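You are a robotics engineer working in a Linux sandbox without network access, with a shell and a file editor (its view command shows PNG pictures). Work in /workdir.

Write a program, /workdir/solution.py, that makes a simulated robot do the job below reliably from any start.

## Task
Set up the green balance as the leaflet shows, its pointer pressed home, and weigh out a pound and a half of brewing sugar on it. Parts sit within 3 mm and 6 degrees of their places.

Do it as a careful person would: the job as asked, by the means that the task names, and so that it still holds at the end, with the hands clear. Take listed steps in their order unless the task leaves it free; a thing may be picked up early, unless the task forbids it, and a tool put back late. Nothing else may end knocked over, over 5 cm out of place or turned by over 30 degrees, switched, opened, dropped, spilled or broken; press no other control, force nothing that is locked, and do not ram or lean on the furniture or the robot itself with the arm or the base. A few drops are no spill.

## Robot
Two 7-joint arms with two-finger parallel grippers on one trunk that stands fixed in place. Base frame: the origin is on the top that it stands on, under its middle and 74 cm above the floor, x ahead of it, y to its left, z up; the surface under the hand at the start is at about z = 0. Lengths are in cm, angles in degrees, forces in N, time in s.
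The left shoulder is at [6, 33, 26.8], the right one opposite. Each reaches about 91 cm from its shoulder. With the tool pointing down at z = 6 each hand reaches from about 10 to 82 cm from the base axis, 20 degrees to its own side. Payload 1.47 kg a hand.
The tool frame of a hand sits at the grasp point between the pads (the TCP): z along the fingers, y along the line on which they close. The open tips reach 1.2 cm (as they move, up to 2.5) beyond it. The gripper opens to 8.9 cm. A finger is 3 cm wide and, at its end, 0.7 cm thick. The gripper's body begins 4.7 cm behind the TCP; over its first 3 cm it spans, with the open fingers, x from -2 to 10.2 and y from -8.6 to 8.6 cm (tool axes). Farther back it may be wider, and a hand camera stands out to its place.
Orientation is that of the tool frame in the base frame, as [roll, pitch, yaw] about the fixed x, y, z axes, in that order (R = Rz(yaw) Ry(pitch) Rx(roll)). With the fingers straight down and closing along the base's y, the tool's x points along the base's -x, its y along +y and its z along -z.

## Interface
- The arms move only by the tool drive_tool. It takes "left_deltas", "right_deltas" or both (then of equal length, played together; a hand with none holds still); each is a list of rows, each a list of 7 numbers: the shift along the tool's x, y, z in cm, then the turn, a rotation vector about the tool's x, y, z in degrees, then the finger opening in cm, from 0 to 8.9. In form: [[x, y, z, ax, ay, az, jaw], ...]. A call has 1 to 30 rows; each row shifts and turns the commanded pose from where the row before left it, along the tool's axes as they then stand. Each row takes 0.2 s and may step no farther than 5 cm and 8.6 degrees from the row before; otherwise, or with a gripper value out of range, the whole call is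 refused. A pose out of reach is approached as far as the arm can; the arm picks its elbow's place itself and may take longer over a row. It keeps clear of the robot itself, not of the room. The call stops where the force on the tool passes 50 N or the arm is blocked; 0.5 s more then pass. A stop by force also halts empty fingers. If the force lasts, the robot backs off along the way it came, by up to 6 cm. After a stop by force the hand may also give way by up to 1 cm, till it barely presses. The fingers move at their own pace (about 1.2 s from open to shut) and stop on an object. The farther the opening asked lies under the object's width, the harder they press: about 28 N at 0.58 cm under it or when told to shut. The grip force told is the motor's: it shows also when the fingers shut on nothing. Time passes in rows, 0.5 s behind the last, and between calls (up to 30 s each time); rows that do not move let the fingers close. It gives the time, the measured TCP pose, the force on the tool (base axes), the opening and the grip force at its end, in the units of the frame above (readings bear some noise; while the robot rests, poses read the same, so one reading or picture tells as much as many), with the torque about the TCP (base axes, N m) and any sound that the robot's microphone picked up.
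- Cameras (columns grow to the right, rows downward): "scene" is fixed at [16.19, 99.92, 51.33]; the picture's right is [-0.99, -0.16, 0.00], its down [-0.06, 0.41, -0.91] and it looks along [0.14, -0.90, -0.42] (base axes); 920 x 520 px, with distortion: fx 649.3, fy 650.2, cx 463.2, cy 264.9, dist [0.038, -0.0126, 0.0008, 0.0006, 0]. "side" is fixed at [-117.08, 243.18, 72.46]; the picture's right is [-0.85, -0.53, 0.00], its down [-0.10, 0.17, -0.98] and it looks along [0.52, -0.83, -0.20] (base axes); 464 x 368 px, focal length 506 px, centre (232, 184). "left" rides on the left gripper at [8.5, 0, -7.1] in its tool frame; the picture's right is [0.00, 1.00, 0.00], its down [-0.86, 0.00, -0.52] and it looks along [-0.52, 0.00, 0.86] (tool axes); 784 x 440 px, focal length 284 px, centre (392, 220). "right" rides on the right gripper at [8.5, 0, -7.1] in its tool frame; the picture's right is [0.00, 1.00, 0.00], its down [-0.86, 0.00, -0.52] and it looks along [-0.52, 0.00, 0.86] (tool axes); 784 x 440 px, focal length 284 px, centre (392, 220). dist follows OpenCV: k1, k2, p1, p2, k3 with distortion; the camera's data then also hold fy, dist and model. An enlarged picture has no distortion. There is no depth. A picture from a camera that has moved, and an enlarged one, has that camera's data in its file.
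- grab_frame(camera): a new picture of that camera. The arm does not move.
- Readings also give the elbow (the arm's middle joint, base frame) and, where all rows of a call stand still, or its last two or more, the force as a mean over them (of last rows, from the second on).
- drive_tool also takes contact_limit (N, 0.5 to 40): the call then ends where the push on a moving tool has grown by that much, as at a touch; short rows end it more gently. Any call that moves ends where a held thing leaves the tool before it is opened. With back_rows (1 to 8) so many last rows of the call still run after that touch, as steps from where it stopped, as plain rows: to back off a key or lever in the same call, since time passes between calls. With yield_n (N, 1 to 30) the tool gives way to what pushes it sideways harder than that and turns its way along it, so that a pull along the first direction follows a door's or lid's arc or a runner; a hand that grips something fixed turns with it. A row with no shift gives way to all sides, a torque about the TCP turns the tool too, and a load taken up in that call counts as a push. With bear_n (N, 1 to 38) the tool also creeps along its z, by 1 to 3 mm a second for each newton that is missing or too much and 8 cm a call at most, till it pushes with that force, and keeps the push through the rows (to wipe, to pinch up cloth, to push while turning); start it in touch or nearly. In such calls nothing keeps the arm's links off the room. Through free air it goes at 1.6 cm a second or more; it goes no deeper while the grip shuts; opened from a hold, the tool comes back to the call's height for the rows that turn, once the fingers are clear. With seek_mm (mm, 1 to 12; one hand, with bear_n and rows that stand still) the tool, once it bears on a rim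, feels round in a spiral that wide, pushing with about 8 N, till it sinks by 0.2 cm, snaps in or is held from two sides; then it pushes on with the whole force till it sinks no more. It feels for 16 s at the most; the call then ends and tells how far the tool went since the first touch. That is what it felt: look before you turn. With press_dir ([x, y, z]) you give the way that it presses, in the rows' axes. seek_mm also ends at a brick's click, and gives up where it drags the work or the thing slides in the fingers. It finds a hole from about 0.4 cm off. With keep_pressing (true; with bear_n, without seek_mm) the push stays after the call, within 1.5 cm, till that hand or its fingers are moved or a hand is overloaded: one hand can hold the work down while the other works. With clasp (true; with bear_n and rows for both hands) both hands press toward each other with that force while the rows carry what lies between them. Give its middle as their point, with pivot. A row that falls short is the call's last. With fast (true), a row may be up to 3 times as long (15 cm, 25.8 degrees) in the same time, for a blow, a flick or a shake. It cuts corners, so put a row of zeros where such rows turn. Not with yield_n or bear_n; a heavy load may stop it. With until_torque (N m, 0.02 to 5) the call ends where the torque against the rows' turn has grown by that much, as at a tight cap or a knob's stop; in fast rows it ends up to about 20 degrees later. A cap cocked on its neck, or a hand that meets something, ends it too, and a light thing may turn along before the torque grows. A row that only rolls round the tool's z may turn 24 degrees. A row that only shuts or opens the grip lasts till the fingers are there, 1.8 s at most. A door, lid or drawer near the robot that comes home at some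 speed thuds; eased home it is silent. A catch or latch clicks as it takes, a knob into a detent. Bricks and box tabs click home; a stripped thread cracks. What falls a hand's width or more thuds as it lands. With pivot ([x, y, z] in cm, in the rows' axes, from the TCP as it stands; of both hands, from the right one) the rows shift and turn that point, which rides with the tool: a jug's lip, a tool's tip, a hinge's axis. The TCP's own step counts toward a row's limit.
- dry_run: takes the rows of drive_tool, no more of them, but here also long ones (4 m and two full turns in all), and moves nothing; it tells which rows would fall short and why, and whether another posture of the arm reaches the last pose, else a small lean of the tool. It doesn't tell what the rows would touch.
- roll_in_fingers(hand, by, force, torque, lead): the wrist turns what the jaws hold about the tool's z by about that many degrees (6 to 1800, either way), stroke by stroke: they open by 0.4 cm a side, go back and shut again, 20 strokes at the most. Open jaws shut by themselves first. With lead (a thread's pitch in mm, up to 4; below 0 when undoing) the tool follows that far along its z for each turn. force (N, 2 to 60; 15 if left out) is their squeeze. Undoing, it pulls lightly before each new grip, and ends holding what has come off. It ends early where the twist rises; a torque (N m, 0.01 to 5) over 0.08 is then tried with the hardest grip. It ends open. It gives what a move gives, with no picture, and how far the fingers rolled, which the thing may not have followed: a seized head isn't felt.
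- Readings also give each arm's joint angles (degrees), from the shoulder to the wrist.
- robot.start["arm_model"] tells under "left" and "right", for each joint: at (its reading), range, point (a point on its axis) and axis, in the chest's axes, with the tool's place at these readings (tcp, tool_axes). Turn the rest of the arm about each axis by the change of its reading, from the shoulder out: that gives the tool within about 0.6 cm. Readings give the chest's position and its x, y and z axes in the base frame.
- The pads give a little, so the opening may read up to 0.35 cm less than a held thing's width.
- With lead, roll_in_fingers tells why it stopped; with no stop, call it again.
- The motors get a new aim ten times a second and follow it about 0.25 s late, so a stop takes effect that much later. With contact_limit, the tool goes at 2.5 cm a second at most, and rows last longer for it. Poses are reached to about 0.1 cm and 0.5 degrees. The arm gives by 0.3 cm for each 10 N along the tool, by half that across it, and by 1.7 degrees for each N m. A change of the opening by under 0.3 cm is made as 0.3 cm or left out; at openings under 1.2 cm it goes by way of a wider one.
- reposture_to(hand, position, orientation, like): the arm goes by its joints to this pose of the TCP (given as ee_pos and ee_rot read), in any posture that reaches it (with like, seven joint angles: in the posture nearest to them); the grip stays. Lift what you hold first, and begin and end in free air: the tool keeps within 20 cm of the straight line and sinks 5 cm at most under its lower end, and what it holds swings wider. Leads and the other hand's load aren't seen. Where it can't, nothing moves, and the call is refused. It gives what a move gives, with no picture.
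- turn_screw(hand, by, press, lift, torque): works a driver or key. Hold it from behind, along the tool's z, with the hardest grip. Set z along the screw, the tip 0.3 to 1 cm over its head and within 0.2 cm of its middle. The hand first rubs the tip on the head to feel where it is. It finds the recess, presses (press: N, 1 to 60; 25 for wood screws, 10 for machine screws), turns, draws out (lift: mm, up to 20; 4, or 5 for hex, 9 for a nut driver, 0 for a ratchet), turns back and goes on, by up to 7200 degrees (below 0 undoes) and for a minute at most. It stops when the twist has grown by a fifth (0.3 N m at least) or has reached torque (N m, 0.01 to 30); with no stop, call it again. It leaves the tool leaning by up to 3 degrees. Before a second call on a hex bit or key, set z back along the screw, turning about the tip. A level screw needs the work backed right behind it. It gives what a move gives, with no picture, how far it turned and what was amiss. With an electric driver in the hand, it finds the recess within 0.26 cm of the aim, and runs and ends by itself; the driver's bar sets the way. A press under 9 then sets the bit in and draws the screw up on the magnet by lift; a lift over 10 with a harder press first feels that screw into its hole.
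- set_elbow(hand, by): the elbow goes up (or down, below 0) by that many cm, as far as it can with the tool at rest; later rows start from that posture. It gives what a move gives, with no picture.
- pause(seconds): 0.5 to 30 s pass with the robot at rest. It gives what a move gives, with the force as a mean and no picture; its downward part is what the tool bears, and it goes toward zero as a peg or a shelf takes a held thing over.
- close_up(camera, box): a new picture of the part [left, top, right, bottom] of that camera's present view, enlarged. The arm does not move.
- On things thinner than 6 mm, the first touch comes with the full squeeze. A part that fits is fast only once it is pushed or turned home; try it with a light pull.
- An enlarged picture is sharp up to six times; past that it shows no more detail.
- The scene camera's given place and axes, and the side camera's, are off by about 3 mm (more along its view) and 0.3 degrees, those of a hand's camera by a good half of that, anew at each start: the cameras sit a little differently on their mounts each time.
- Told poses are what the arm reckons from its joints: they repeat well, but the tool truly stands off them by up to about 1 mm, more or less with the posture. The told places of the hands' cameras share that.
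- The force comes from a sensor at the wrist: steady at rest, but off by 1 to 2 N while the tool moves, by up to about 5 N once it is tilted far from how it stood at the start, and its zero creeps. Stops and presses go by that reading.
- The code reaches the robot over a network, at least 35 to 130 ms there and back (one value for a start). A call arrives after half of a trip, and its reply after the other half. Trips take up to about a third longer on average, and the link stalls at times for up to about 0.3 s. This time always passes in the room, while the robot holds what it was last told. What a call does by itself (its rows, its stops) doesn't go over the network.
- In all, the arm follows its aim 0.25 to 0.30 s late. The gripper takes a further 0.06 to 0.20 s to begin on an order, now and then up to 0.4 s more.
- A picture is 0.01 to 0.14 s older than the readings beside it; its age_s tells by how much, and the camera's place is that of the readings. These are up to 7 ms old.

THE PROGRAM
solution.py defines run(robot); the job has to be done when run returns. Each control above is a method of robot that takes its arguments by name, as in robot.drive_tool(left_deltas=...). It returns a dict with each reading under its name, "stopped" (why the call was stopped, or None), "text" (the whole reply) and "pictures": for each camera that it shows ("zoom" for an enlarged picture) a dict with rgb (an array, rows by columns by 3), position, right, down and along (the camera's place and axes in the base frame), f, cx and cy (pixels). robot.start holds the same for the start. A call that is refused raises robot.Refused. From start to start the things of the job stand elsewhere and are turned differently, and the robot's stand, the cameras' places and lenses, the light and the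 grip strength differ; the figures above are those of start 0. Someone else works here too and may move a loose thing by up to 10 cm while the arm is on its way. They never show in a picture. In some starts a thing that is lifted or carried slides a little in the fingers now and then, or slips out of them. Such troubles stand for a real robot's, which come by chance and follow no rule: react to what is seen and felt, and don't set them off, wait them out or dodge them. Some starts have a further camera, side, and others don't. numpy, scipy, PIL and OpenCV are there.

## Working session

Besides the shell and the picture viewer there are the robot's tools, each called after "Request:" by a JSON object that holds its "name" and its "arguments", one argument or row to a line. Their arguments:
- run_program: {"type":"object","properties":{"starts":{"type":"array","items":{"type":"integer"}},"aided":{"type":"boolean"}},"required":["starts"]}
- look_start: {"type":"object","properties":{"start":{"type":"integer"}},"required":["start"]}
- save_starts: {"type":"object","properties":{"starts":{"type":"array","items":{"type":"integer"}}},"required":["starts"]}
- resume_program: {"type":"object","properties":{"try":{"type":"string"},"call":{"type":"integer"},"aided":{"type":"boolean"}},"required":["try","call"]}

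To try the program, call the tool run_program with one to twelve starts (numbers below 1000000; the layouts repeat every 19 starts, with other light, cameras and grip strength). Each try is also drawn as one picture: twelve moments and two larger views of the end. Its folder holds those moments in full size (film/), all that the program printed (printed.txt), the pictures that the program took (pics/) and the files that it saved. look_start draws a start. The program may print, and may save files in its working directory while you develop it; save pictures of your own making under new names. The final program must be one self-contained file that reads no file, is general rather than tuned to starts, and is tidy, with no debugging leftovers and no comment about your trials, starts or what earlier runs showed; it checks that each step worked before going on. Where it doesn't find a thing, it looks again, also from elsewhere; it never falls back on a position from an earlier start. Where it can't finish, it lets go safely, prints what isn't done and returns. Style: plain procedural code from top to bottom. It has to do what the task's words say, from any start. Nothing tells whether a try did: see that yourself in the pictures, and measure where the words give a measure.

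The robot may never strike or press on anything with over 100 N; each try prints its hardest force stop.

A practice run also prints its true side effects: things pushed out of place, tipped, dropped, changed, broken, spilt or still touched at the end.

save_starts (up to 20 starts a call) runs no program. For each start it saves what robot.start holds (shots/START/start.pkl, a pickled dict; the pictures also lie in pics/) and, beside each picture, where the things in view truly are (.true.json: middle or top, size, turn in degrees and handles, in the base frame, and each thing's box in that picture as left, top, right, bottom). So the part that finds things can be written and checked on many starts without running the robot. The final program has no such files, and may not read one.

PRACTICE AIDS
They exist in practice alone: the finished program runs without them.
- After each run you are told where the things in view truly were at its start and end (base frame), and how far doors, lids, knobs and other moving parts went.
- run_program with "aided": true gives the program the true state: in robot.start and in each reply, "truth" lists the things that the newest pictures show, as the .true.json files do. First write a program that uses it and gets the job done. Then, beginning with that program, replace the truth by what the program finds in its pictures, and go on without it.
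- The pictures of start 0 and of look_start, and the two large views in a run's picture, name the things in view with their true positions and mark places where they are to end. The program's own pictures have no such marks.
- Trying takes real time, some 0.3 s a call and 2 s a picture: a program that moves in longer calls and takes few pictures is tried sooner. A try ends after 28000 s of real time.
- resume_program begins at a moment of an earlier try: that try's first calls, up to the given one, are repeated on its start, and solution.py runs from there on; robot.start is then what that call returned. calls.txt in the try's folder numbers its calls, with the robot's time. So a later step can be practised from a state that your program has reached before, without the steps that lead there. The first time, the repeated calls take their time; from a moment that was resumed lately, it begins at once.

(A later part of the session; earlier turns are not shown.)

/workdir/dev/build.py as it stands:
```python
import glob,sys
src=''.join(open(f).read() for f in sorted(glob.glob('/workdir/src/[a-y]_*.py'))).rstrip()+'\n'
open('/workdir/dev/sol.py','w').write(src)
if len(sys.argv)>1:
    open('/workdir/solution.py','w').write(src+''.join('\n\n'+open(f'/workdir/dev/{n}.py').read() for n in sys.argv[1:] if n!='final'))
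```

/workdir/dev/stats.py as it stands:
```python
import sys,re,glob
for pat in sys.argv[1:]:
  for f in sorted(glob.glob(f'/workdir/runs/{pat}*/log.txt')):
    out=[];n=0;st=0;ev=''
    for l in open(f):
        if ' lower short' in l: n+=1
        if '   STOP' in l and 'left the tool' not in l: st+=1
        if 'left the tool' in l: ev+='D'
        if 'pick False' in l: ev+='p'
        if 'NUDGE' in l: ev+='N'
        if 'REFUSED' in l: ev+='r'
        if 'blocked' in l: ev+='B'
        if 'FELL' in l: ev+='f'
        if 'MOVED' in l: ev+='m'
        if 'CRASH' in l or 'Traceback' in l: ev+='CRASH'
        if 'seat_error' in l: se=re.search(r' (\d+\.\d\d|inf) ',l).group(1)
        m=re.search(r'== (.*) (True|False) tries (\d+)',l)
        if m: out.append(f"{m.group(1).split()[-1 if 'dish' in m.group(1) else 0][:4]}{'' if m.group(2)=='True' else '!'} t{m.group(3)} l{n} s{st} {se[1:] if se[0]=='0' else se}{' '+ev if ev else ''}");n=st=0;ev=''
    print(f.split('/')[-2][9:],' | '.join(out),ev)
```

Request:
{"name": "run_program", "arguments": {
  "starts": [110,104,95,96,111,113,112,109,106,107,102,99],
  "aided": true
}}

```text
start 110: the program ran to its end; ended at 1669 s after 1048 calls; force stops 1, the hardest at 50 N; side effects: none; picture: runs/017_start110/film.png
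truly, at the start (base frame, cm): scale plate middle [45.5, 17.5, 3.8], turned -90.0 degrees; round weight dish middle [27.0, 42.7, 1.8], turned 114.0 degrees; long brass pan middle [18.4, -2.8, 2.2], turned -8.0 degrees; one-pound weight middle [48.7, 36.3, 2.1], turned 122.0 degrees; half-pound weight middle [37.9, 49.1, 1.9], turned -41.0 degrees; half-pound brewing sugar pack middle [26.2, -22.5, 6.8], turned -76.0 degrees; half-pound brewing sugar pack middle [48.1, -18.9, 6.8], turned -167.0 degrees; half-pound brewing sugar pack middle [37.9, -11.3, 6.8], turned -2.0 degrees; red pointer middle [49.0, 10.2, 1.6], turned -56.0 degrees; weight spike middle [30.5, 20.0, 8.8], turned to 0.0 degrees (shut -5.0, open 5.0); pan cradle middle [30.5, 0.0, 8.5], turned to 0.0 degrees (shut -5.0, open 5.0); quarter-pound weight middle [47.0, 29.0, 1.8], turned -90.0 degrees; half-pound granulated sugar pack middle [47.5, -2.0, 5.7], turned -90.0 degrees; balance beam middle [30.5, 10.0, 6.7], turned to -0.0 degrees (shut -4.0, open 4.0); kitchen balance middle [30.5, 10.0, 5.3], turned -90.0 degrees; balance leaflet middle [62.5, 10.0, 13.3], turned -90.0 degrees
truly, at the end (base frame, cm): scale plate middle [33.3, 9.9, 11.3], turned -90.0 degrees; round weight dish middle [30.5, 20.1, 9.8], turned 68.0 degrees; long brass pan middle [30.5, 0.0, 10.4], turned -91.0 degrees; one-pound weight middle [30.6, 20.0, 10.5], turned 86.0 degrees; half-pound weight middle [30.5, 19.9, 12.8], turned -89.0 degrees; half-pound brewing sugar pack middle [30.6, 0.1, 15.2], turned -91.0 degrees; half-pound brewing sugar pack middle [24.6, 0.0, 15.2], turned -91.0 degrees; half-pound brewing sugar pack middle [36.5, 0.0, 15.2], turned -1.0 degrees; red pointer middle [30.5, 10.0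, 10.1], turned 171.0 degrees; weight spike middle [30.5, 20.0, 8.8], turned to 0.0 degrees (shut -5.0, open 5.0); pan cradle middle [30.5, 0.0, 8.5], turned to 0.0 degrees (shut -5.0, open 5.0); quarter-pound weight middle [47.0, 29.0, 1.8], turned -90.0 degrees; half-pound granulated sugar pack middle [47.5, -2.0, 5.7], turned -90.0 degrees; balance beam middle [30.5, 10.0, 6.7], turned to -0.0 degrees (shut -4.0, open 4.0); kitchen balance middle [30.5, 10.0, 5.3], turned -90.0 degrees; grey work board middle [35.5, 10.0, 1.1], turned -90.0 degrees
truly, parts that move: weight spike turns from -5 (shut) to 5 (open) degrees: 0 at the start, -4 to 4 on the way, 0 at the end; pan cradle turns from -5 (shut) to 5 (open) degrees: 0 at the start, -4 to 4 on the way, 0 at the end; balance beam turns from -4 (shut) to 4 (open) degrees: -0 at the start, -4 to 4 on the way, -0 at the end
The balance is set up and the sugar weighed out.

start 104: the program ran to its end; ended at 1112 s after 705 calls; force stops 0; side effects: none; picture: runs/017_start104/film.png
truly, at the start (base frame, cm): scale plate middle [40.5, 17.5, 3.8], turned -90.0 degrees; round weight dish middle [35.4, 47.6, 1.8], turned -17.0 degrees; long brass pan middle [25.5, -11.5, 2.4], turned -90.0 degrees; one-pound weight middle [30.8, 35.4, 2.1], turned -178.0 degrees; half-pound weight middle [19.1, 42.8, 1.9], turned 159.0 degrees; half-pound brewing sugar pack middle [19.3, -25.4, 6.8], turned -82.0 degrees; half-pound brewing sugar pack middle [38.9, -29.9, 6.8], turned -126.0 degrees; half-pound brewing sugar pack middle [42.5, -11.5, 6.8], turned -90.0 degrees; red pointer middle [37.3, 6.3, 1.6], turned -159.0 degrees; weight spike middle [25.5, 20.0, 8.8], turned to 0.0 degrees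 (shut -5.0, open 5.0); quarter-pound weight middle [42.0, 29.0, 1.8], turned -90.0 degrees; balance beam middle [25.5, 10.0, 6.7], turned to -0.0 degrees (shut -4.0, open 4.0); balance leaflet middle [58.2, 9.2, 13.3], turned -89.0 degrees; half-pound granulated sugar pack middle [42.5, -2.0, 5.7], turned -90.0 degrees; pan cradle middle [25.5, 0.0, 8.5], turned to 0.0 degrees (shut -5.0, open 5.0); grey work board middle [30.5, 10.0, 1.1], turned -90.0 degrees
truly, at the end (base frame, cm): scale plate middle [28.3, 9.9, 11.3], turned -90.0 degrees; round weight dish middle [25.5, 20.1, 9.8], turned -64.0 degrees; long brass pan middle [25.6, 0.1, 10.3], turned -90.0 degrees; one-pound weight middle [25.5, 20.1, 10.6], turned 139.0 degrees; half-pound weight middle [25.4, 19.9, 12.9], turned 82.0 degrees; half-pound brewing sugar pack middle [31.5, 0.1, 15.1], turned -1.0 degrees; half-pound brewing sugar pack middle [19.6, 0.1, 15.1], turned -90.0 degrees; half-pound brewing sugar pack middle [25.6, 0.1, 15.1], turned -91.0 degrees; red pointer middle [25.5, 10.0, 10.1], turned -94.0 degrees; weight spike middle [25.5, 20.0, 8.8], turned to 0.5 degrees (shut -5.0, open 5.0); pan cradle middle [25.5, 0.0, 8.4], turned to 0.5 degrees (shut -5.0, open 5.0); quarter-pound weight middle [42.0, 29.0, 1.8], turned -90.0 degrees; half-pound granulated sugar pack middle [42.5, -2.0, 5.7], turned -90.0 degrees; balance beam middle [25.5, 10.0, 6.7], turned to -0.5 degrees (shut -4.0, open 4.0); kitchen balance middle [25.5, 10.0, 5.3], turned -90.0 degrees; grey work board middle [30.5, 10.0, 1.1], turned -90.0 degrees
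truly, parts that move: weight spike turns from -5 (shut) to 5 (open) degrees: 0 at the start, -4 to 0.5 on the way, 0.5 at the end; balance beam turns from -4 (shut) to 4 (open) degrees: -0 at the start, -0.5 to 4 on the way, -0.5 at the end; pan cradle turns from -5 (shut) to 5 (open) degrees: 0 at the start, -4 to 0.5 on the way, 0.5 at the end
The balance is set up and the sugar weighed out.

start 95: the program ran to its end; ended at 1163 s after 744 calls; force stops 0; side effects: none; picture: runs/017_start95/film.png
truly, at the start (base frame, cm): scale plate middle [45.5, 12.5, 3.8], turned -90.0 degrees; round weight dish middle [22.9, 30.8, 1.8], turned 178.0 degrees; long brass pan middle [31.9, -20.8, 2.4], turned 92.0 degrees; one-pound weight middle [45.9, 39.0, 2.1], turned 12.0 degrees; half-pound weight middle [33.4, 45.4, 1.8], turned 142.0 degrees; half-pound brewing sugar pack middle [59.2, -27.3, 2.7], turned -27.0 degrees; half-pound brewing sugar pack middle [23.8, -30.4, 6.8], turned -35.0 degrees; half-pound brewing sugar pack middle [48.0, -14.7, 6.8], turned -109.0 degrees; red pointer middle [41.5, -8.5, 1.6], turned -121.0 degrees; weight spike middle [30.5, 15.0, 8.8], turned to -0.0 degrees (shut -5.0, open 5.0); half-pound granulated sugar pack middle [47.5, -7.0, 5.7], turned -90.0 degrees; pan cradle middle [30.5, -5.0, 8.5], turned to -0.0 degrees (shut -5.0, open 5.0); balance beam middle [30.5, 5.0, 6.7], turned to 0.0 degrees (shut -4.0, open 4.0); kitchen balance middle [30.5, 5.0, 5.3], turned -90.0 degrees; grey work board middle [35.5, 5.0, 1.1], turned -90.0 degrees; quarter-pound weight middle [47.0, 24.0, 1.8], turned -90.0 degrees
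truly, at the end (base frame, cm): scale plate middle [33.3, 4.9, 11.3], turned -90.0 degrees; round weight dish middle [30.4, 15.0, 9.7], turned 160.0 degrees; long brass pan middle [30.4, -4.9, 10.5], turned 90.0 degrees; one-pound weight middle [30.5, 15.0, 10.5], turned -33.0 degrees; half-pound weight middle [30.5, 15.0, 12.7], turned 77.0 degrees; half-pound brewing sugar pack middle [24.6, -4.9, 15.3], turned -91.0 degrees; half-pound brewing sugar pack middle [36.5, -5.0, 15.3], turned -1.0 degrees; half-pound brewing sugar pack middle [30.6, -5.0, 15.3], turned -1.0 degrees; red pointer middle [30.5, 5.0, 10.1], turned 23.0 degrees; weight spike middle [30.5, 15.0, 8.7], turned to -0.4 degrees (shut -5.0, open 5.0); pan cradle middle [30.5, -5.0, 8.6], turned to -0.4 degrees (shut -5.0, open 5.0); quarter-pound weight middle [47.0, 24.0, 1.8], turned -90.0 degrees; half-pound granulated sugar pack middle [47.5, -7.0, 5.7], turned -90.0 degrees; balance beam middle [30.5, 5.0, 6.7], turned to 0.4 degrees (shut -4.0, open 4.0); kitchen balance middle [30.5, 5.0, 5.3], turned -90.0 degrees; grey work board middle [35.5, 5.0, 1.1], turned -90.0 degrees
truly, parts that move: weight spike turns from -5 (shut) to 5 (open) degrees: -0 at the start, -4 to 4 on the way, -0.4 at the end; pan cradle turns from -5 (shut) to 5 (open) degrees: -0 at the start, -4 to 4 on the way, -0.4 at the end; balance beam turns from -4 (shut) to 4 (open) degrees: 0 at the start, -4 to 4 on the way, 0.4 at the end
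The balance is set up and the sugar weighed out.

start 96: the program ran to its end; ended at 1005 s after 642 calls; force stops 0; side effects: none; picture: runs/017_start96/film.png
truly, at the start (base frame, cm): scale plate middle [45.5, 12.5, 3.8], turned -90.0 degrees; round weight dish middle [21.9, 34.3, 1.8], turned 68.0 degrees; long brass pan middle [30.4, -17.9, 2.4], turned 91.0 degrees; one-pound weight middle [42.3, 44.5, 2.1], turned 171.0 degrees; half-pound weight middle [35.3, 37.8, 1.9], turned -179.0 degrees; half-pound brewing sugar pack middle [23.2, -26.2, 6.8], turned 75.0 degrees; half-pound brewing sugar pack middle [33.0, -31.8, 6.8], turned 10.0 degrees; half-pound brewing sugar pack middle [47.5, -16.5, 6.8], turned -90.0 degrees; red pointer middle [41.2, -10.8, 1.6], turned 59.0 degrees; weight spike middle [30.5, 15.0, 8.8], turned to 0.0 degrees (shut -5.0, open 5.0); quarter-pound weight middle [47.0, 24.0, 1.8], turned -90.0 degrees; pan cradle middle [30.5, -5.0, 8.5], turned to 0.0 degrees (shut -5.0, open 5.0); balance leaflet middle [63.0, 6.2, 13.3], turned -89.0 degrees; balance beam middle [30.5, 5.0, 6.7], turned to -0.0 degrees (shut -4.0, open 4.0); half-pound granulated sugar pack middle [47.5, -7.0, 5.7], turned -90.0 degrees; kitchen balance middle [30.5, 5.0, 5.3], turned -90.0 degrees
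truly, at the end (base frame, cm): scale plate middle [33.3, 5.0, 11.3], turned -90.0 degrees; round weight dish middle [30.5, 15.1, 9.8], turned 25.0 degrees; long brass pan middle [30.5, -5.0, 10.4], turned 90.0 degrees; one-pound weight middle [30.5, 15.0, 10.6], turned 120.0 degrees; half-pound weight middle [30.5, 15.0, 12.8], turned 135.0 degrees; half-pound brewing sugar pack middle [24.5, -5.0, 15.2], turned 90.0 degrees; half-pound brewing sugar pack middle [36.5, -5.1, 15.2], turned 89.0 degrees; half-pound brewing sugar pack middle [30.5, -5.0, 15.2], turned -91.0 degrees; red pointer middle [30.5, 5.0, 10.1], turned 125.0 degrees; weight spike middle [30.5, 15.0, 8.8], turned to 0.2 degrees (shut -5.0, open 5.0); pan cradle middle [30.5, -5.0, 8.4], turned to 0.2 degrees (shut -5.0, open 5.0); quarter-pound weight middle [47.0, 24.0, 1.8], turned -90.0 degrees; half-pound granulated sugar pack middle [47.5, -7.0, 5.7], turned -90.0 degrees; balance beam middle [30.5, 5.0, 6.7], turned to -0.2 degrees (shut -4.0, open 4.0); kitchen balance middle [30.5, 5.0, 5.3], turned -90.0 degrees; grey work board middle [35.5, 5.0, 1.1], turned -90.0 degrees
truly, parts that move: weight spike turns from -5 (shut) to 5 (open) degrees: 0 at the start, -4 to 4 on the way, 0.2 at the end; pan cradle turns from -5 (shut) to 5 (open) degrees: 0 at the start, -4 to 4 on the way, 0.2 at the end; balance beam turns from -4 (shut) to 4 (open) degrees: -0 at the start, -4 to 4 on the way, -0.2 at the end
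The balance is set up and the sugar weighed out.

start 111: the program ran to its end; ended at 1158 s after 686 calls; force stops 0; side effects: none; picture: runs/017_start111/film.png
truly, at the start (base frame, cm): scale plate middle [45.5, 7.5, 3.8], turned -90.0 degrees; round weight dish middle [21.6, 21.1, 1.8], turned -146.0 degrees; long brass pan middle [30.5, -21.5, 2.4], turned -90.0 degrees; one-pound weight middle [47.3, 26.5, 2.1], turned -84.0 degrees; half-pound weight middle [40.2, 31.5, 1.9], turned -94.0 degrees; half-pound brewing sugar pack middle [24.2, -35.2, 6.8], turned -31.0 degrees; half-pound brewing sugar pack middle [39.2, -35.9, 6.8], turned 81.0 degrees; half-pound brewing sugar pack middle [47.5, -21.5, 6.8], turned -90.0 degrees; red pointer middle [42.8, -17.4, 1.6], turned -8.0 degrees; weight spike middle [30.5, 10.0, 8.8], turned to 0.0 degrees (shut -5.0, open 5.0); balance beam middle [30.5, 0.0, 6.7], turned to -0.0 degrees (shut -4.0, open 4.0); pan cradle middle [30.5, -10.0, 8.5], turned to 0.0 degrees (shut -5.0, open 5.0); kitchen balance middle [30.5, 0.0, 5.3], turned -90.0 degrees; grey work board middle [35.5, 0.0, 1.1], turned -90.0 degrees; quarter-pound weight middle [47.0, 19.0, 1.8], turned -90.0 degrees; half-pound granulated sugar pack middle [47.5, -12.0, 5.7], turned -90.0 degrees
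truly, at the end (base frame, cm): scale plate middle [33.3, -0.1, 11.3], turned -90.0 degrees; round weight dish middle [30.5, 10.1, 9.8], turned -149.0 degrees; long brass pan middle [30.6, -9.9, 10.3], turned -90.0 degrees; one-pound weight middle [30.5, 10.1, 10.6], turned -123.0 degrees; half-pound weight middle [30.5, 10.0, 12.9], turned -139.0 degrees; half-pound brewing sugar pack middle [36.6, -10.1, 15.1], turned 0.0 degrees; half-pound brewing sugar pack middle [30.5, -9.9, 15.1], turned 90.0 degrees; half-pound brewing sugar pack middle [24.6, -10.0, 15.1], turned -90.0 degrees; red pointer middle [30.5, 0.0, 10.1], turned 135.0 degrees; weight spike middle [30.5, 10.0, 8.8], turned to 0.4 degrees (shut -5.0, open 5.0); pan cradle middle [30.5, -10.0, 8.4], turned to 0.4 degrees (shut -5.0, open 5.0); quarter-pound weight middle [47.0, 19.0, 1.8], turned -90.0 degrees; half-pound granulated sugar pack middle [47.5, -12.0, 5.7], turned -90.0 degrees; balance beam middle [30.5, 0.0, 6.7], turned to -0.4 degrees (shut -4.0, open 4.0); kitchen balance middle [30.5, 0.0, 5.3], turned -90.0 degrees; grey work board middle [35.5, 0.0, 1.1], turned -90.0 degrees
truly, parts that move: weight spike turns from -5 (shut) to 5 (open) degrees: 0 at the start, -4 to 1.8 on the way, 0.4 at the end; balance beam turns from -4 (shut) to 4 (open) degrees: -0 at the start, -1.8 to 4 on the way, -0.4 at the end; pan cradle turns from -5 (shut) to 5 (open) degrees: 0 at the start, -4 to 1.8 on the way, 0.4 at the end
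The balance is set up and the sugar weighed out.

start 113: the program ran to its end; ended at 1121 s after 718 calls; force stops 0; side effects: none; picture: runs/017_start113/film.png
truly, at the start (base frame, cm): scale plate middle [45.5, 12.5, 3.8], turned -90.0 degrees; round weight dish middle [37.6, 41.7, 1.8], turned 79.0 degrees; long brass pan middle [26.2, -17.5, 2.4], turned 87.0 degrees; one-pound weight middle [28.8, 23.6, 2.1], turned 110.0 degrees; half-pound weight middle [26.1, 39.1, 1.9], turned -174.0 degrees; half-pound brewing sugar pack middle [29.7, -43.1, 2.7], turned 111.0 degrees; half-pound brewing sugar pack middle [40.9, -32.8, 6.8], turned 14.0 degrees; half-pound brewing sugar pack middle [47.5, -16.5, 6.8], turned -90.0 degrees; red pointer middle [40.3, -1.0, 1.6], turned -160.0 degrees; half-pound granulated sugar pack middle [47.5, -7.0, 5.7], turned -90.0 degrees; pan cradle middle [30.5, -5.0, 8.5], turned to 0.0 degrees (shut -5.0, open 5.0); weight spike middle [30.5, 15.0, 8.8], turned to 0.0 degrees (shut -5.0, open 5.0); balance beam middle [30.5, 5.0, 6.7], turned to -0.0 degrees (shut -4.0, open 4.0); balance leaflet middle [62.9, 4.3, 13.3], turned -90.0 degrees; kitchen balance middle [30.5, 5.0, 5.3], turned -90.0 degrees; grey work board middle [35.5, 5.0, 1.1], turned -90.0 degrees
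truly, at the end (base frame, cm): scale plate middle [33.3, 5.0, 11.3], turned -90.0 degrees; round weight dish middle [30.5, 15.0, 9.8], turned 24.0 degrees; long brass pan middle [30.5, -4.9, 10.3], turned 90.0 degrees; one-pound weight middle [30.5, 15.1, 10.6], turned 94.0 degrees; half-pound weight middle [30.6, 15.0, 12.9], turned 129.0 degrees; half-pound brewing sugar pack middle [24.5, -5.0, 15.1], turned 0.0 degrees; half-pound brewing sugar pack middle [30.5, -4.9, 15.1], turned 89.0 degrees; half-pound brewing sugar pack middle [36.5, -5.0, 15.1], turned -91.0 degrees; red pointer middle [30.5, 5.0, 10.1], turned 169.0 degrees; weight spike middle [30.5, 15.0, 8.8], turned to 0.3 degrees (shut -5.0, open 5.0); pan cradle middle [30.5, -5.0, 8.4], turned to 0.3 degrees (shut -5.0, open 5.0); quarter-pound weight middle [47.0, 24.0, 1.8], turned -90.0 degrees; half-pound granulated sugar pack middle [47.5, -7.0, 5.7], turned -90.0 degrees; balance beam middle [30.5, 5.0, 6.7], turned to -0.3 degrees (shut -4.0, open 4.0); kitchen balance middle [30.5, 5.0, 5.3], turned -90.0 degrees; grey work board middle [35.5, 5.0, 1.1], turned -90.0 degrees
truly, parts that move: pan cradle turns from -5 (shut) to 5 (open) degrees: 0 at the start, -4 to 4 on the way, 0.3 at the end; weight spike turns from -5 (shut) to 5 (open) degrees: 0 at the start, -4 to 4 on the way, 0.3 at the end; balance beam turns from -4 (shut) to 4 (open) degrees: -0 at the start, -4 to 4 on the way, -0.3 at the end
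The balance is set up and the sugar weighed out.

start 112: the program ran to its end; ended at 954 s after 624 calls; force stops 0; side effects: none; picture: runs/017_start112/film.png
truly, at the start (base frame, cm): scale plate middle [45.5, 17.5, 3.8], turned -90.0 degrees; round weight dish middle [26.5, 36.3, 1.8], turned 84.0 degrees; long brass pan middle [32.0, -18.3, 2.4], turned -103.0 degrees; one-pound weight middle [39.0, 32.5, 2.1], turned -90.0 degrees; half-pound weight middle [42.1, 40.9, 1.9], turned 120.0 degrees; half-pound brewing sugar pack middle [25.8, -29.2, 6.8], turned -74.0 degrees; half-pound brewing sugar pack middle [36.4, -37.9, 2.7], turned -35.0 degrees; half-pound brewing sugar pack middle [47.5, -11.5, 6.8], turned -90.0 degrees; red pointer middle [41.4, 15.8, 1.6], turned -82.0 degrees; weight spike middle [30.5, 20.0, 8.8], turned to -0.0 degrees (shut -5.0, open 5.0); half-pound granulated sugar pack middle [47.5, -2.0, 5.7], turned -90.0 degrees; balance beam middle [30.5, 10.0, 6.7], turned to 0.0 degrees (shut -4.0, open 4.0); quarter-pound weight middle [47.0, 29.0, 1.8], turned -90.0 degrees; pan cradle middle [30.5, 0.0, 8.5], turned to -0.0 degrees (shut -5.0, open 5.0); kitchen balance middle [30.5, 10.0, 5.3], turned -90.0 degrees; balance leaflet middle [62.5, 10.0, 13.3], turned -90.0 degrees
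truly, at the end (base frame, cm): scale plate middle [33.3, 9.9, 11.3], turned -90.0 degrees; round weight dish middle [30.5, 20.0, 9.8], turned 46.0 degrees; long brass pan middle [30.4, 0.1, 10.3], turned -90.0 degrees; one-pound weight middle [30.5, 20.0, 10.6], turned -124.0 degrees; half-pound weight middle [30.5, 20.0, 12.9], turned 82.0 degrees; half-pound brewing sugar pack middle [36.6, 0.1, 15.1], turned 0.0 degrees; half-pound brewing sugar pack middle [24.5, 0.2, 15.1], turned 0.0 degrees; half-pound brewing sugar pack middle [30.5, 0.2, 15.1], turned -91.0 degrees; red pointer middle [30.5, 10.0, 10.1], turned -112.0 degrees; weight spike middle [30.5, 20.0, 8.8], turned to 0.3 degrees (shut -5.0, open 5.0); pan cradle middle [30.5, 0.0, 8.4], turned to 0.3 degrees (shut -5.0, open 5.0); quarter-pound weight middle [47.0, 29.0, 1.8], turned -90.0 degrees; half-pound granulated sugar pack middle [47.5, -2.0, 5.7], turned -90.0 degrees; balance beam middle [30.5, 10.0, 6.7], turned to -0.3 degrees (shut -4.0, open 4.0); kitchen balance middle [30.5, 10.0, 5.3], turned -90.0 degrees; grey work board middle [35.5, 10.0, 1.1], turned -90.0 degrees
truly, parts that move: weight spike turns from -5 (shut) to 5 (open) degrees: -0 at the start, -4 to 4 on the way, 0.3 at the end; balance beam turns from -4 (shut) to 4 (open) degrees: 0 at the start, -4 to 4 on the way, -0.3 at the end; pan cradle turns from -5 (shut) to 5 (open) degrees: -0 at the start, -4 to 4 on the way, 0.3 at the end
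The balance is set up and the sugar weighed out.

start 109: the program ran to its end; ended at 1100 s after 708 calls; force stops 0; side effects: none; picture: runs/017_start109/film.png
truly, at the start (base frame, cm): scale plate middle [45.5, 7.5, 3.8], turned -90.0 degrees; round weight dish middle [19.8, 29.3, 1.8], turned -39.0 degrees; long brass pan middle [23.0, -22.6, 2.4], turned -69.0 degrees; one-pound weight middle [31.7, 27.4, 2.1], turned 79.0 degrees; half-pound weight middle [35.0, 41.1, 1.6], turned 178.0 degrees; half-pound brewing sugar pack middle [41.1, -37.7, 6.8], turned 41.0 degrees; half-pound brewing sugar pack middle [31.6, -39.5, 6.8], turned -76.0 degrees; half-pound brewing sugar pack middle [46.1, -20.0, 6.8], turned -90.0 degrees; red pointer middle [48.4, 12.4, 1.6], turned 164.0 degrees; half-pound granulated sugar pack middle [47.5, -12.0, 5.7], turned -90.0 degrees; pan cradle middle [30.5, -10.0, 8.5], turned to -0.0 degrees (shut -5.0, open 5.0); weight spike middle [30.5, 10.0, 8.8], turned to -0.0 degrees (shut -5.0, open 5.0); quarter-pound weight middle [47.0, 19.0, 1.8], turned -90.0 degrees; balance beam middle [30.5, 0.0, 6.7], turned to 0.0 degrees (shut -4.0, open 4.0); balance leaflet middle [62.5, 0.0, 13.3], turned -90.0 degrees; kitchen balance middle [30.5, 0.0, 5.3], turned -90.0 degrees
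truly, at the end (base frame, cm): scale plate middle [33.3, -0.1, 11.3], turned -91.0 degrees; round weight dish middle [30.5, 10.1, 9.8], turned -63.0 degrees; long brass pan middle [30.4, -9.9, 10.3], turned -90.0 degrees; one-pound weight middle [30.5, 10.1, 10.6], turned 50.0 degrees; half-pound weight middle [30.5, 10.1, 12.9], turned 117.0 degrees; half-pound brewing sugar pack middle [30.6, -10.0, 15.1], turned 90.0 degrees; half-pound brewing sugar pack middle [24.5, -9.9, 15.1], turned 0.0 degrees; half-pound brewing sugar pack middle [36.5, -10.0, 15.1], turned -90.0 degrees; red pointer middle [30.5, 0.0, 10.1], turned -125.0 degrees; weight spike middle [30.5, 10.0, 8.8], turned to 0.4 degrees (shut -5.0, open 5.0); pan cradle middle [30.5, -10.0, 8.4], turned to 0.4 degrees (shut -5.0, open 5.0); quarter-pound weight middle [47.0, 19.0, 1.8], turned -90.0 degrees; half-pound granulated sugar pack middle [47.5, -12.0, 5.7], turned -90.0 degrees; balance beam middle [30.5, 0.0, 6.7], turned to -0.4 degrees (shut -4.0, open 4.0); kitchen balance middle [30.5, 0.0, 5.3], turned -90.0 degrees; grey work board middle [35.5, 0.0, 1.1], turned -90.0 degrees
truly, parts that move: pan cradle turns from -5 (shut) to 5 (open) degrees: -0 at the start, -4 to 1.3 on the way, 0.4 at the end; weight spike turns from -5 (shut) to 5 (open) degrees: -0 at the start, -4 to 1.3 on the way, 0.4 at the end; balance beam turns from -4 (shut) to 4 (open) degrees: 0 at the start, -1.3 to 4 on the way, -0.4 at the end
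The balance is set up and the sugar weighed out.

start 106: the program ran to its end; ended at 966 s after 627 calls; force stops 0; side effects: none; picture: runs/017_start106/film.png
truly, at the start (base frame, cm): scale plate middle [45.5, 12.5, 3.8], turned -90.0 degrees; round weight dish middle [24.0, 30.1, 1.8], turned -18.0 degrees; long brass pan middle [30.5, -16.5, 2.4], turned -90.0 degrees; one-pound weight middle [39.0, 27.5, 2.1], turned -90.0 degrees; half-pound weight middle [35.3, 43.1, 1.9], turned 62.0 degrees; half-pound brewing sugar pack middle [50.7, -29.4, 6.8], turned 134.0 degrees; half-pound brewing sugar pack middle [27.4, -25.4, 6.8], turned 105.0 degrees; half-pound brewing sugar pack middle [47.5, -16.5, 6.8], turned -90.0 degrees; red pointer middle [39.6, 14.9, 1.6], turned 95.0 degrees; pan cradle middle [30.5, -5.0, 8.5], turned to 0.0 degrees (shut -5.0, open 5.0); weight spike middle [30.5, 15.0, 8.8], turned to 0.0 degrees (shut -5.0, open 5.0); half-pound granulated sugar pack middle [47.5, -7.0, 5.7], turned -90.0 degrees; balance beam middle [30.5, 5.0, 6.7], turned to 0.0 degrees (shut -4.0, open 4.0); kitchen balance middle [30.5, 5.0, 5.3], turned -90.0 degrees; quarter-pound weight middle [47.0, 24.0, 1.8], turned -90.0 degrees; grey work board middle [35.5, 5.0, 1.1], turned -90.0 degrees
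truly, at the end (base frame, cm): scale plate middle [33.3, 5.0, 11.3], turned -90.0 degrees; round weight dish middle [30.5, 15.0, 9.7], turned -21.0 degrees; long brass pan middle [30.6, -4.9, 10.5], turned -90.0 degrees; one-pound weight middle [30.5, 14.9, 10.5], turned -116.0 degrees; half-pound weight middle [30.4, 15.0, 12.7], turned 8.0 degrees; half-pound brewing sugar pack middle [24.5, -4.9, 15.3], turned 180.0 degrees; half-pound brewing sugar pack middle [36.7, -5.1, 15.3], turned 90.0 degrees; half-pound brewing sugar pack middle [30.5, -4.9, 15.3], turned -90.0 degrees; red pointer middle [30.5, 5.0, 10.1], turned -133.0 degrees; weight spike middle [30.5, 15.0, 8.7], turned to -0.4 degrees (shut -5.0, open 5.0); pan cradle middle [30.5, -5.0, 8.6], turned to -0.4 degrees (shut -5.0, open 5.0); quarter-pound weight middle [47.0, 24.0, 1.8], turned -90.0 degrees; half-pound granulated sugar pack middle [47.5, -7.0, 5.7], turned -90.0 degrees; balance beam middle [30.5, 5.0, 6.7], turned to 0.4 degrees (shut -4.0, open 4.0); kitchen balance middle [30.5, 5.0, 5.3], turned -90.0 degrees; grey work board middle [35.5, 5.0, 1.1], turned -90.0 degrees
truly, parts that move: pan cradle turns from -5 (shut) to 5 (open) degrees: 0 at the start, -4 to 4 on the way, -0.4 at the end; weight spike turns from -5 (shut) to 5 (open) degrees: 0 at the start, -4 to 4 on the way, -0.4 at the end; balance beam turns from -4 (shut) to 4 (open) degrees: 0 at the start, -4 to 4 on the way, 0.4 at the end
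The balance is set up and the sugar weighed out.

start 107: the program ran to its end; ended at 1043 s after 672 calls; force stops 0; side effects: none; picture: runs/017_start107/film.png
truly, at the start (base frame, cm): scale plate middle [45.5, 22.5, 3.8], turned -90.0 degrees; round weight dish middle [25.1, 36.4, 1.8], turned -4.0 degrees; long brass pan middle [21.9, -5.1, 2.4], turned 92.0 degrees; one-pound weight middle [27.5, 49.5, 2.1], turned -127.0 degrees; half-pound weight middle [41.9, 47.7, 1.9], turned 37.0 degrees; half-pound brewing sugar pack middle [39.1, -34.3, 2.7], turned 165.0 degrees; half-pound brewing sugar pack middle [25.7, -18.8, 6.8], turned -165.0 degrees; half-pound brewing sugar pack middle [39.2, -2.8, 6.8], turned -9.0 degrees; red pointer middle [50.0, 28.8, 1.7], turned 110.0 degrees; half-pound granulated sugar pack middle [47.5, 3.0, 5.7], turned -90.0 degrees; pan cradle middle [30.5, 5.0, 8.5], turned to -0.0 degrees (shut -5.0, open 5.0); quarter-pound weight middle [47.0, 34.0, 1.8], turned -90.0 degrees; balance leaflet middle [63.0, 15.9, 13.3], turned -90.0 degrees; balance beam middle [30.5, 15.0, 6.7], turned to 0.0 degrees (shut -4.0, open 4.0); weight spike middle [30.5, 25.0, 8.8], turned to -0.0 degrees (shut -5.0, open 5.0); grey work board middle [35.5, 15.0, 1.1], turned -90.0 degrees
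truly, at the end (base frame, cm): scale plate middle [33.3, 14.9, 11.3], turned -90.0 degrees; round weight dish middle [30.5, 25.0, 9.8], turned -30.0 degrees; long brass pan middle [30.6, 5.1, 10.3], turned 90.0 degrees; one-pound weight middle [30.5, 25.1, 10.6], turned 174.0 degrees; half-pound weight middle [30.4, 25.0, 12.9], turned -10.0 degrees; half-pound brewing sugar pack middle [24.5, 5.0, 15.1], turned -90.0 degrees; half-pound brewing sugar pack middle [30.7, 5.1, 15.1], turned -180.0 degrees; half-pound brewing sugar pack middle [36.6, 5.0, 15.1], turned 1.0 degrees; red pointer middle [30.5, 15.0, 10.1], turned -119.0 degrees; weight spike middle [30.5, 25.0, 8.8], turned to 0.3 degrees (shut -5.0, open 5.0); pan cradle middle [30.5, 5.0, 8.4], turned to 0.3 degrees (shut -5.0, open 5.0); quarter-pound weight middle [47.0, 34.0, 1.8], turned -90.0 degrees; half-pound granulated sugar pack middle [47.5, 3.0, 5.7], turned -90.0 degrees; balance beam middle [30.5, 15.0, 6.7], turned to -0.3 degrees (shut -4.0, open 4.0); kitchen balance middle [30.5, 15.0, 5.3], turned -90.0 degrees; grey work board middle [35.5, 15.0, 1.1], turned -90.0 degrees
truly, parts that move: pan cradle turns from -5 (shut) to 5 (open) degrees: -0 at the start, -4 to 2.4 on the way, 0.3 at the end; balance beam turns from -4 (shut) to 4 (open) degrees: 0 at the start, -2.4 to 4 on the way, -0.3 at the end; weight spike turns from -5 (shut) to 5 (open) degrees: -0 at the start, -4 to 2.4 on the way, 0.3 at the end
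The balance is set up and the sugar weighed out.

start 102: the program ran to its end; ended at 919 s after 594 calls; force stops 0; side effects: none; picture: runs/017_start102/film.png
truly, at the start (base frame, cm): scale plate middle [45.5, 12.5, 3.8], turned -90.0 degrees; round weight dish middle [18.8, 23.4, 1.6], turned -82.0 degrees; long brass pan middle [25.0, -22.5, 2.4], turned -103.0 degrees; one-pound weight middle [31.1, 31.0, 2.1], turned 61.0 degrees; half-pound weight middle [28.8, 39.7, 1.9], turned 80.0 degrees; half-pound brewing sugar pack middle [28.5, -34.3, 6.8], turned 42.0 degrees; half-pound brewing sugar pack middle [45.6, -24.0, 6.8], turned 57.0 degrees; half-pound brewing sugar pack middle [47.5, -16.5, 6.8], turned -90.0 degrees; red pointer middle [39.0, 18.0, 1.6], turned -163.0 degrees; pan cradle middle [30.5, -5.0, 8.5], turned to -0.0 degrees (shut -5.0, open 5.0); weight spike middle [30.5, 15.0, 8.8], turned to -0.0 degrees (shut -5.0, open 5.0); half-pound granulated sugar pack middle [47.5, -7.0, 5.7], turned -90.0 degrees; balance beam middle [30.5, 5.0, 6.7], turned to 0.0 degrees (shut -4.0, open 4.0); kitchen balance middle [30.5, 5.0, 5.3], turned -90.0 degrees; quarter-pound weight middle [47.0, 24.0, 1.8], turned -90.0 degrees; grey work board middle [35.5, 5.0, 1.1], turned -90.0 degrees
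truly, at the end (base frame, cm): scale plate middle [33.3, 5.0, 11.3], turned -90.0 degrees; round weight dish middle [30.5, 14.9, 9.8], turned -41.0 degrees; long brass pan middle [30.6, -5.0, 10.3], turned -90.0 degrees; one-pound weight middle [30.5, 14.9, 10.6], turned 27.0 degrees; half-pound weight middle [30.6, 15.0, 12.8], turned 29.0 degrees; half-pound brewing sugar pack middle [36.5, -5.0, 15.1], turned 90.0 degrees; half-pound brewing sugar pack middle [24.6, -5.1, 15.1], turned 90.0 degrees; half-pound brewing sugar pack middle [30.6, -5.0, 15.1], turned -1.0 degrees; red pointer middle [30.5, 5.0, 10.1], turned 174.0 degrees; weight spike middle [30.5, 15.0, 8.8], turned to 0.3 degrees (shut -5.0, open 5.0); pan cradle middle [30.5, -5.0, 8.4], turned to 0.3 degrees (shut -5.0, open 5.0); quarter-pound weight middle [47.0, 24.0, 1.8], turned -90.0 degrees; half-pound granulated sugar pack middle [47.5, -7.0, 5.7], turned -90.0 degrees; balance beam middle [30.5, 5.0, 6.7], turned to -0.3 degrees (shut -4.0, open 4.0); kitchen balance middle [30.5, 5.0, 5.3], turned -90.0 degrees; grey work board middle [35.5, 5.0, 1.1], turned -90.0 degrees
truly, parts that move: pan cradle turns from -5 (shut) to 5 (open) degrees: -0 at the start, -4 to 4 on the way, 0.3 at the end; weight spike turns from -5 (shut) to 5 (open) degrees: -0 at the start, -4 to 4 on the way, 0.3 at the end; balance beam turns from -4 (shut) to 4 (open) degrees: 0 at the start, -4 to 4 on the way, -0.3 at the end
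The balance is set up and the sugar weighed out.

start 99: the program ran to its end; ended at 1053 s after 677 calls; force stops 0; side effects: none; picture: runs/017_start99/film.png
truly, at the start (base frame, cm): scale plate middle [45.5, 12.5, 3.8], turned -90.0 degrees; round weight dish middle [22.4, 29.0, 1.8], turned -156.0 degrees; long brass pan middle [26.0, -29.5, 2.4], turned 175.0 degrees; one-pound weight middle [28.7, 40.5, 2.1], turned -10.0 degrees; half-pound weight middle [41.0, 39.5, 1.9], turned -155.0 degrees; half-pound brewing sugar pack middle [38.6, -30.8, 6.8], turned -175.0 degrees; half-pound brewing sugar pack middle [48.9, -24.6, 6.8], turned 158.0 degrees; half-pound brewing sugar pack middle [47.5, -16.5, 6.8], turned -90.0 degrees; red pointer middle [50.3, 9.1, 1.6], turned -47.0 degrees; weight spike middle [30.5, 15.0, 8.8], turned to 0.0 degrees (shut -5.0, open 5.0); pan cradle middle [30.5, -5.0, 8.5], turned to 0.0 degrees (shut -5.0, open 5.0); balance beam middle [30.5, 5.0, 6.7], turned to -0.0 degrees (shut -4.0, open 4.0); quarter-pound weight middle [47.0, 24.0, 1.8], turned -90.0 degrees; balance leaflet middle [62.5, 5.0, 13.3], turned -90.0 degrees; half-pound granulated sugar pack middle [47.5, -7.0, 5.7], turned -90.0 degrees; kitchen balance middle [30.5, 5.0, 5.3], turned -90.0 degrees
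truly, at the end (base frame, cm): scale plate middle [33.3, 4.9, 11.3], turned -90.0 degrees; round weight dish middle [30.5, 15.0, 9.8], turned -176.0 degrees; long brass pan middle [30.5, -4.9, 10.4], turned -90.0 degrees; one-pound weight middle [30.5, 14.9, 10.6], turned -99.0 degrees; half-pound weight middle [30.5, 15.0, 12.8], turned 157.0 degrees; half-pound brewing sugar pack middle [36.6, -5.0, 15.2], turned 180.0 degrees; half-pound brewing sugar pack middle [24.5, -4.9, 15.2], turned 180.0 degrees; half-pound brewing sugar pack middle [30.7, -4.9, 15.2], turned -1.0 degrees; red pointer middle [30.5, 5.0, 10.1], turned -128.0 degrees; weight spike middle [30.5, 15.0, 8.8], turned to 0.1 degrees (shut -5.0, open 5.0); pan cradle middle [30.5, -5.0, 8.5], turned to 0.1 degrees (shut -5.0, open 5.0); quarter-pound weight middle [47.0, 24.0, 1.8], turned -90.0 degrees; half-pound granulated sugar pack middle [47.5, -7.0, 5.7], turned -90.0 degrees; balance beam middle [30.5, 5.0, 6.7], turned to -0.1 degrees (shut -4.0, open 4.0); kitchen balance middle [30.5, 5.0, 5.3], turned -90.0 degrees; grey work board middle [35.5, 5.0, 1.1], turned -90.0 degrees
truly, parts that move: weight spike turns from -5 (shut) to 5 (open) degrees: 0 at the start, -4 to 4 on the way, 0.1 at the end; pan cradle turns from -5 (shut) to 5 (open) degrees: 0 at the start, -4 to 4 on the way, 0.1 at the end; balance beam turns from -4 (shut) to 4 (open) degrees: -0 at the start, -4 to 4 on the way, -0.1 at the end
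The balance is set up and the sugar weighed out.
```

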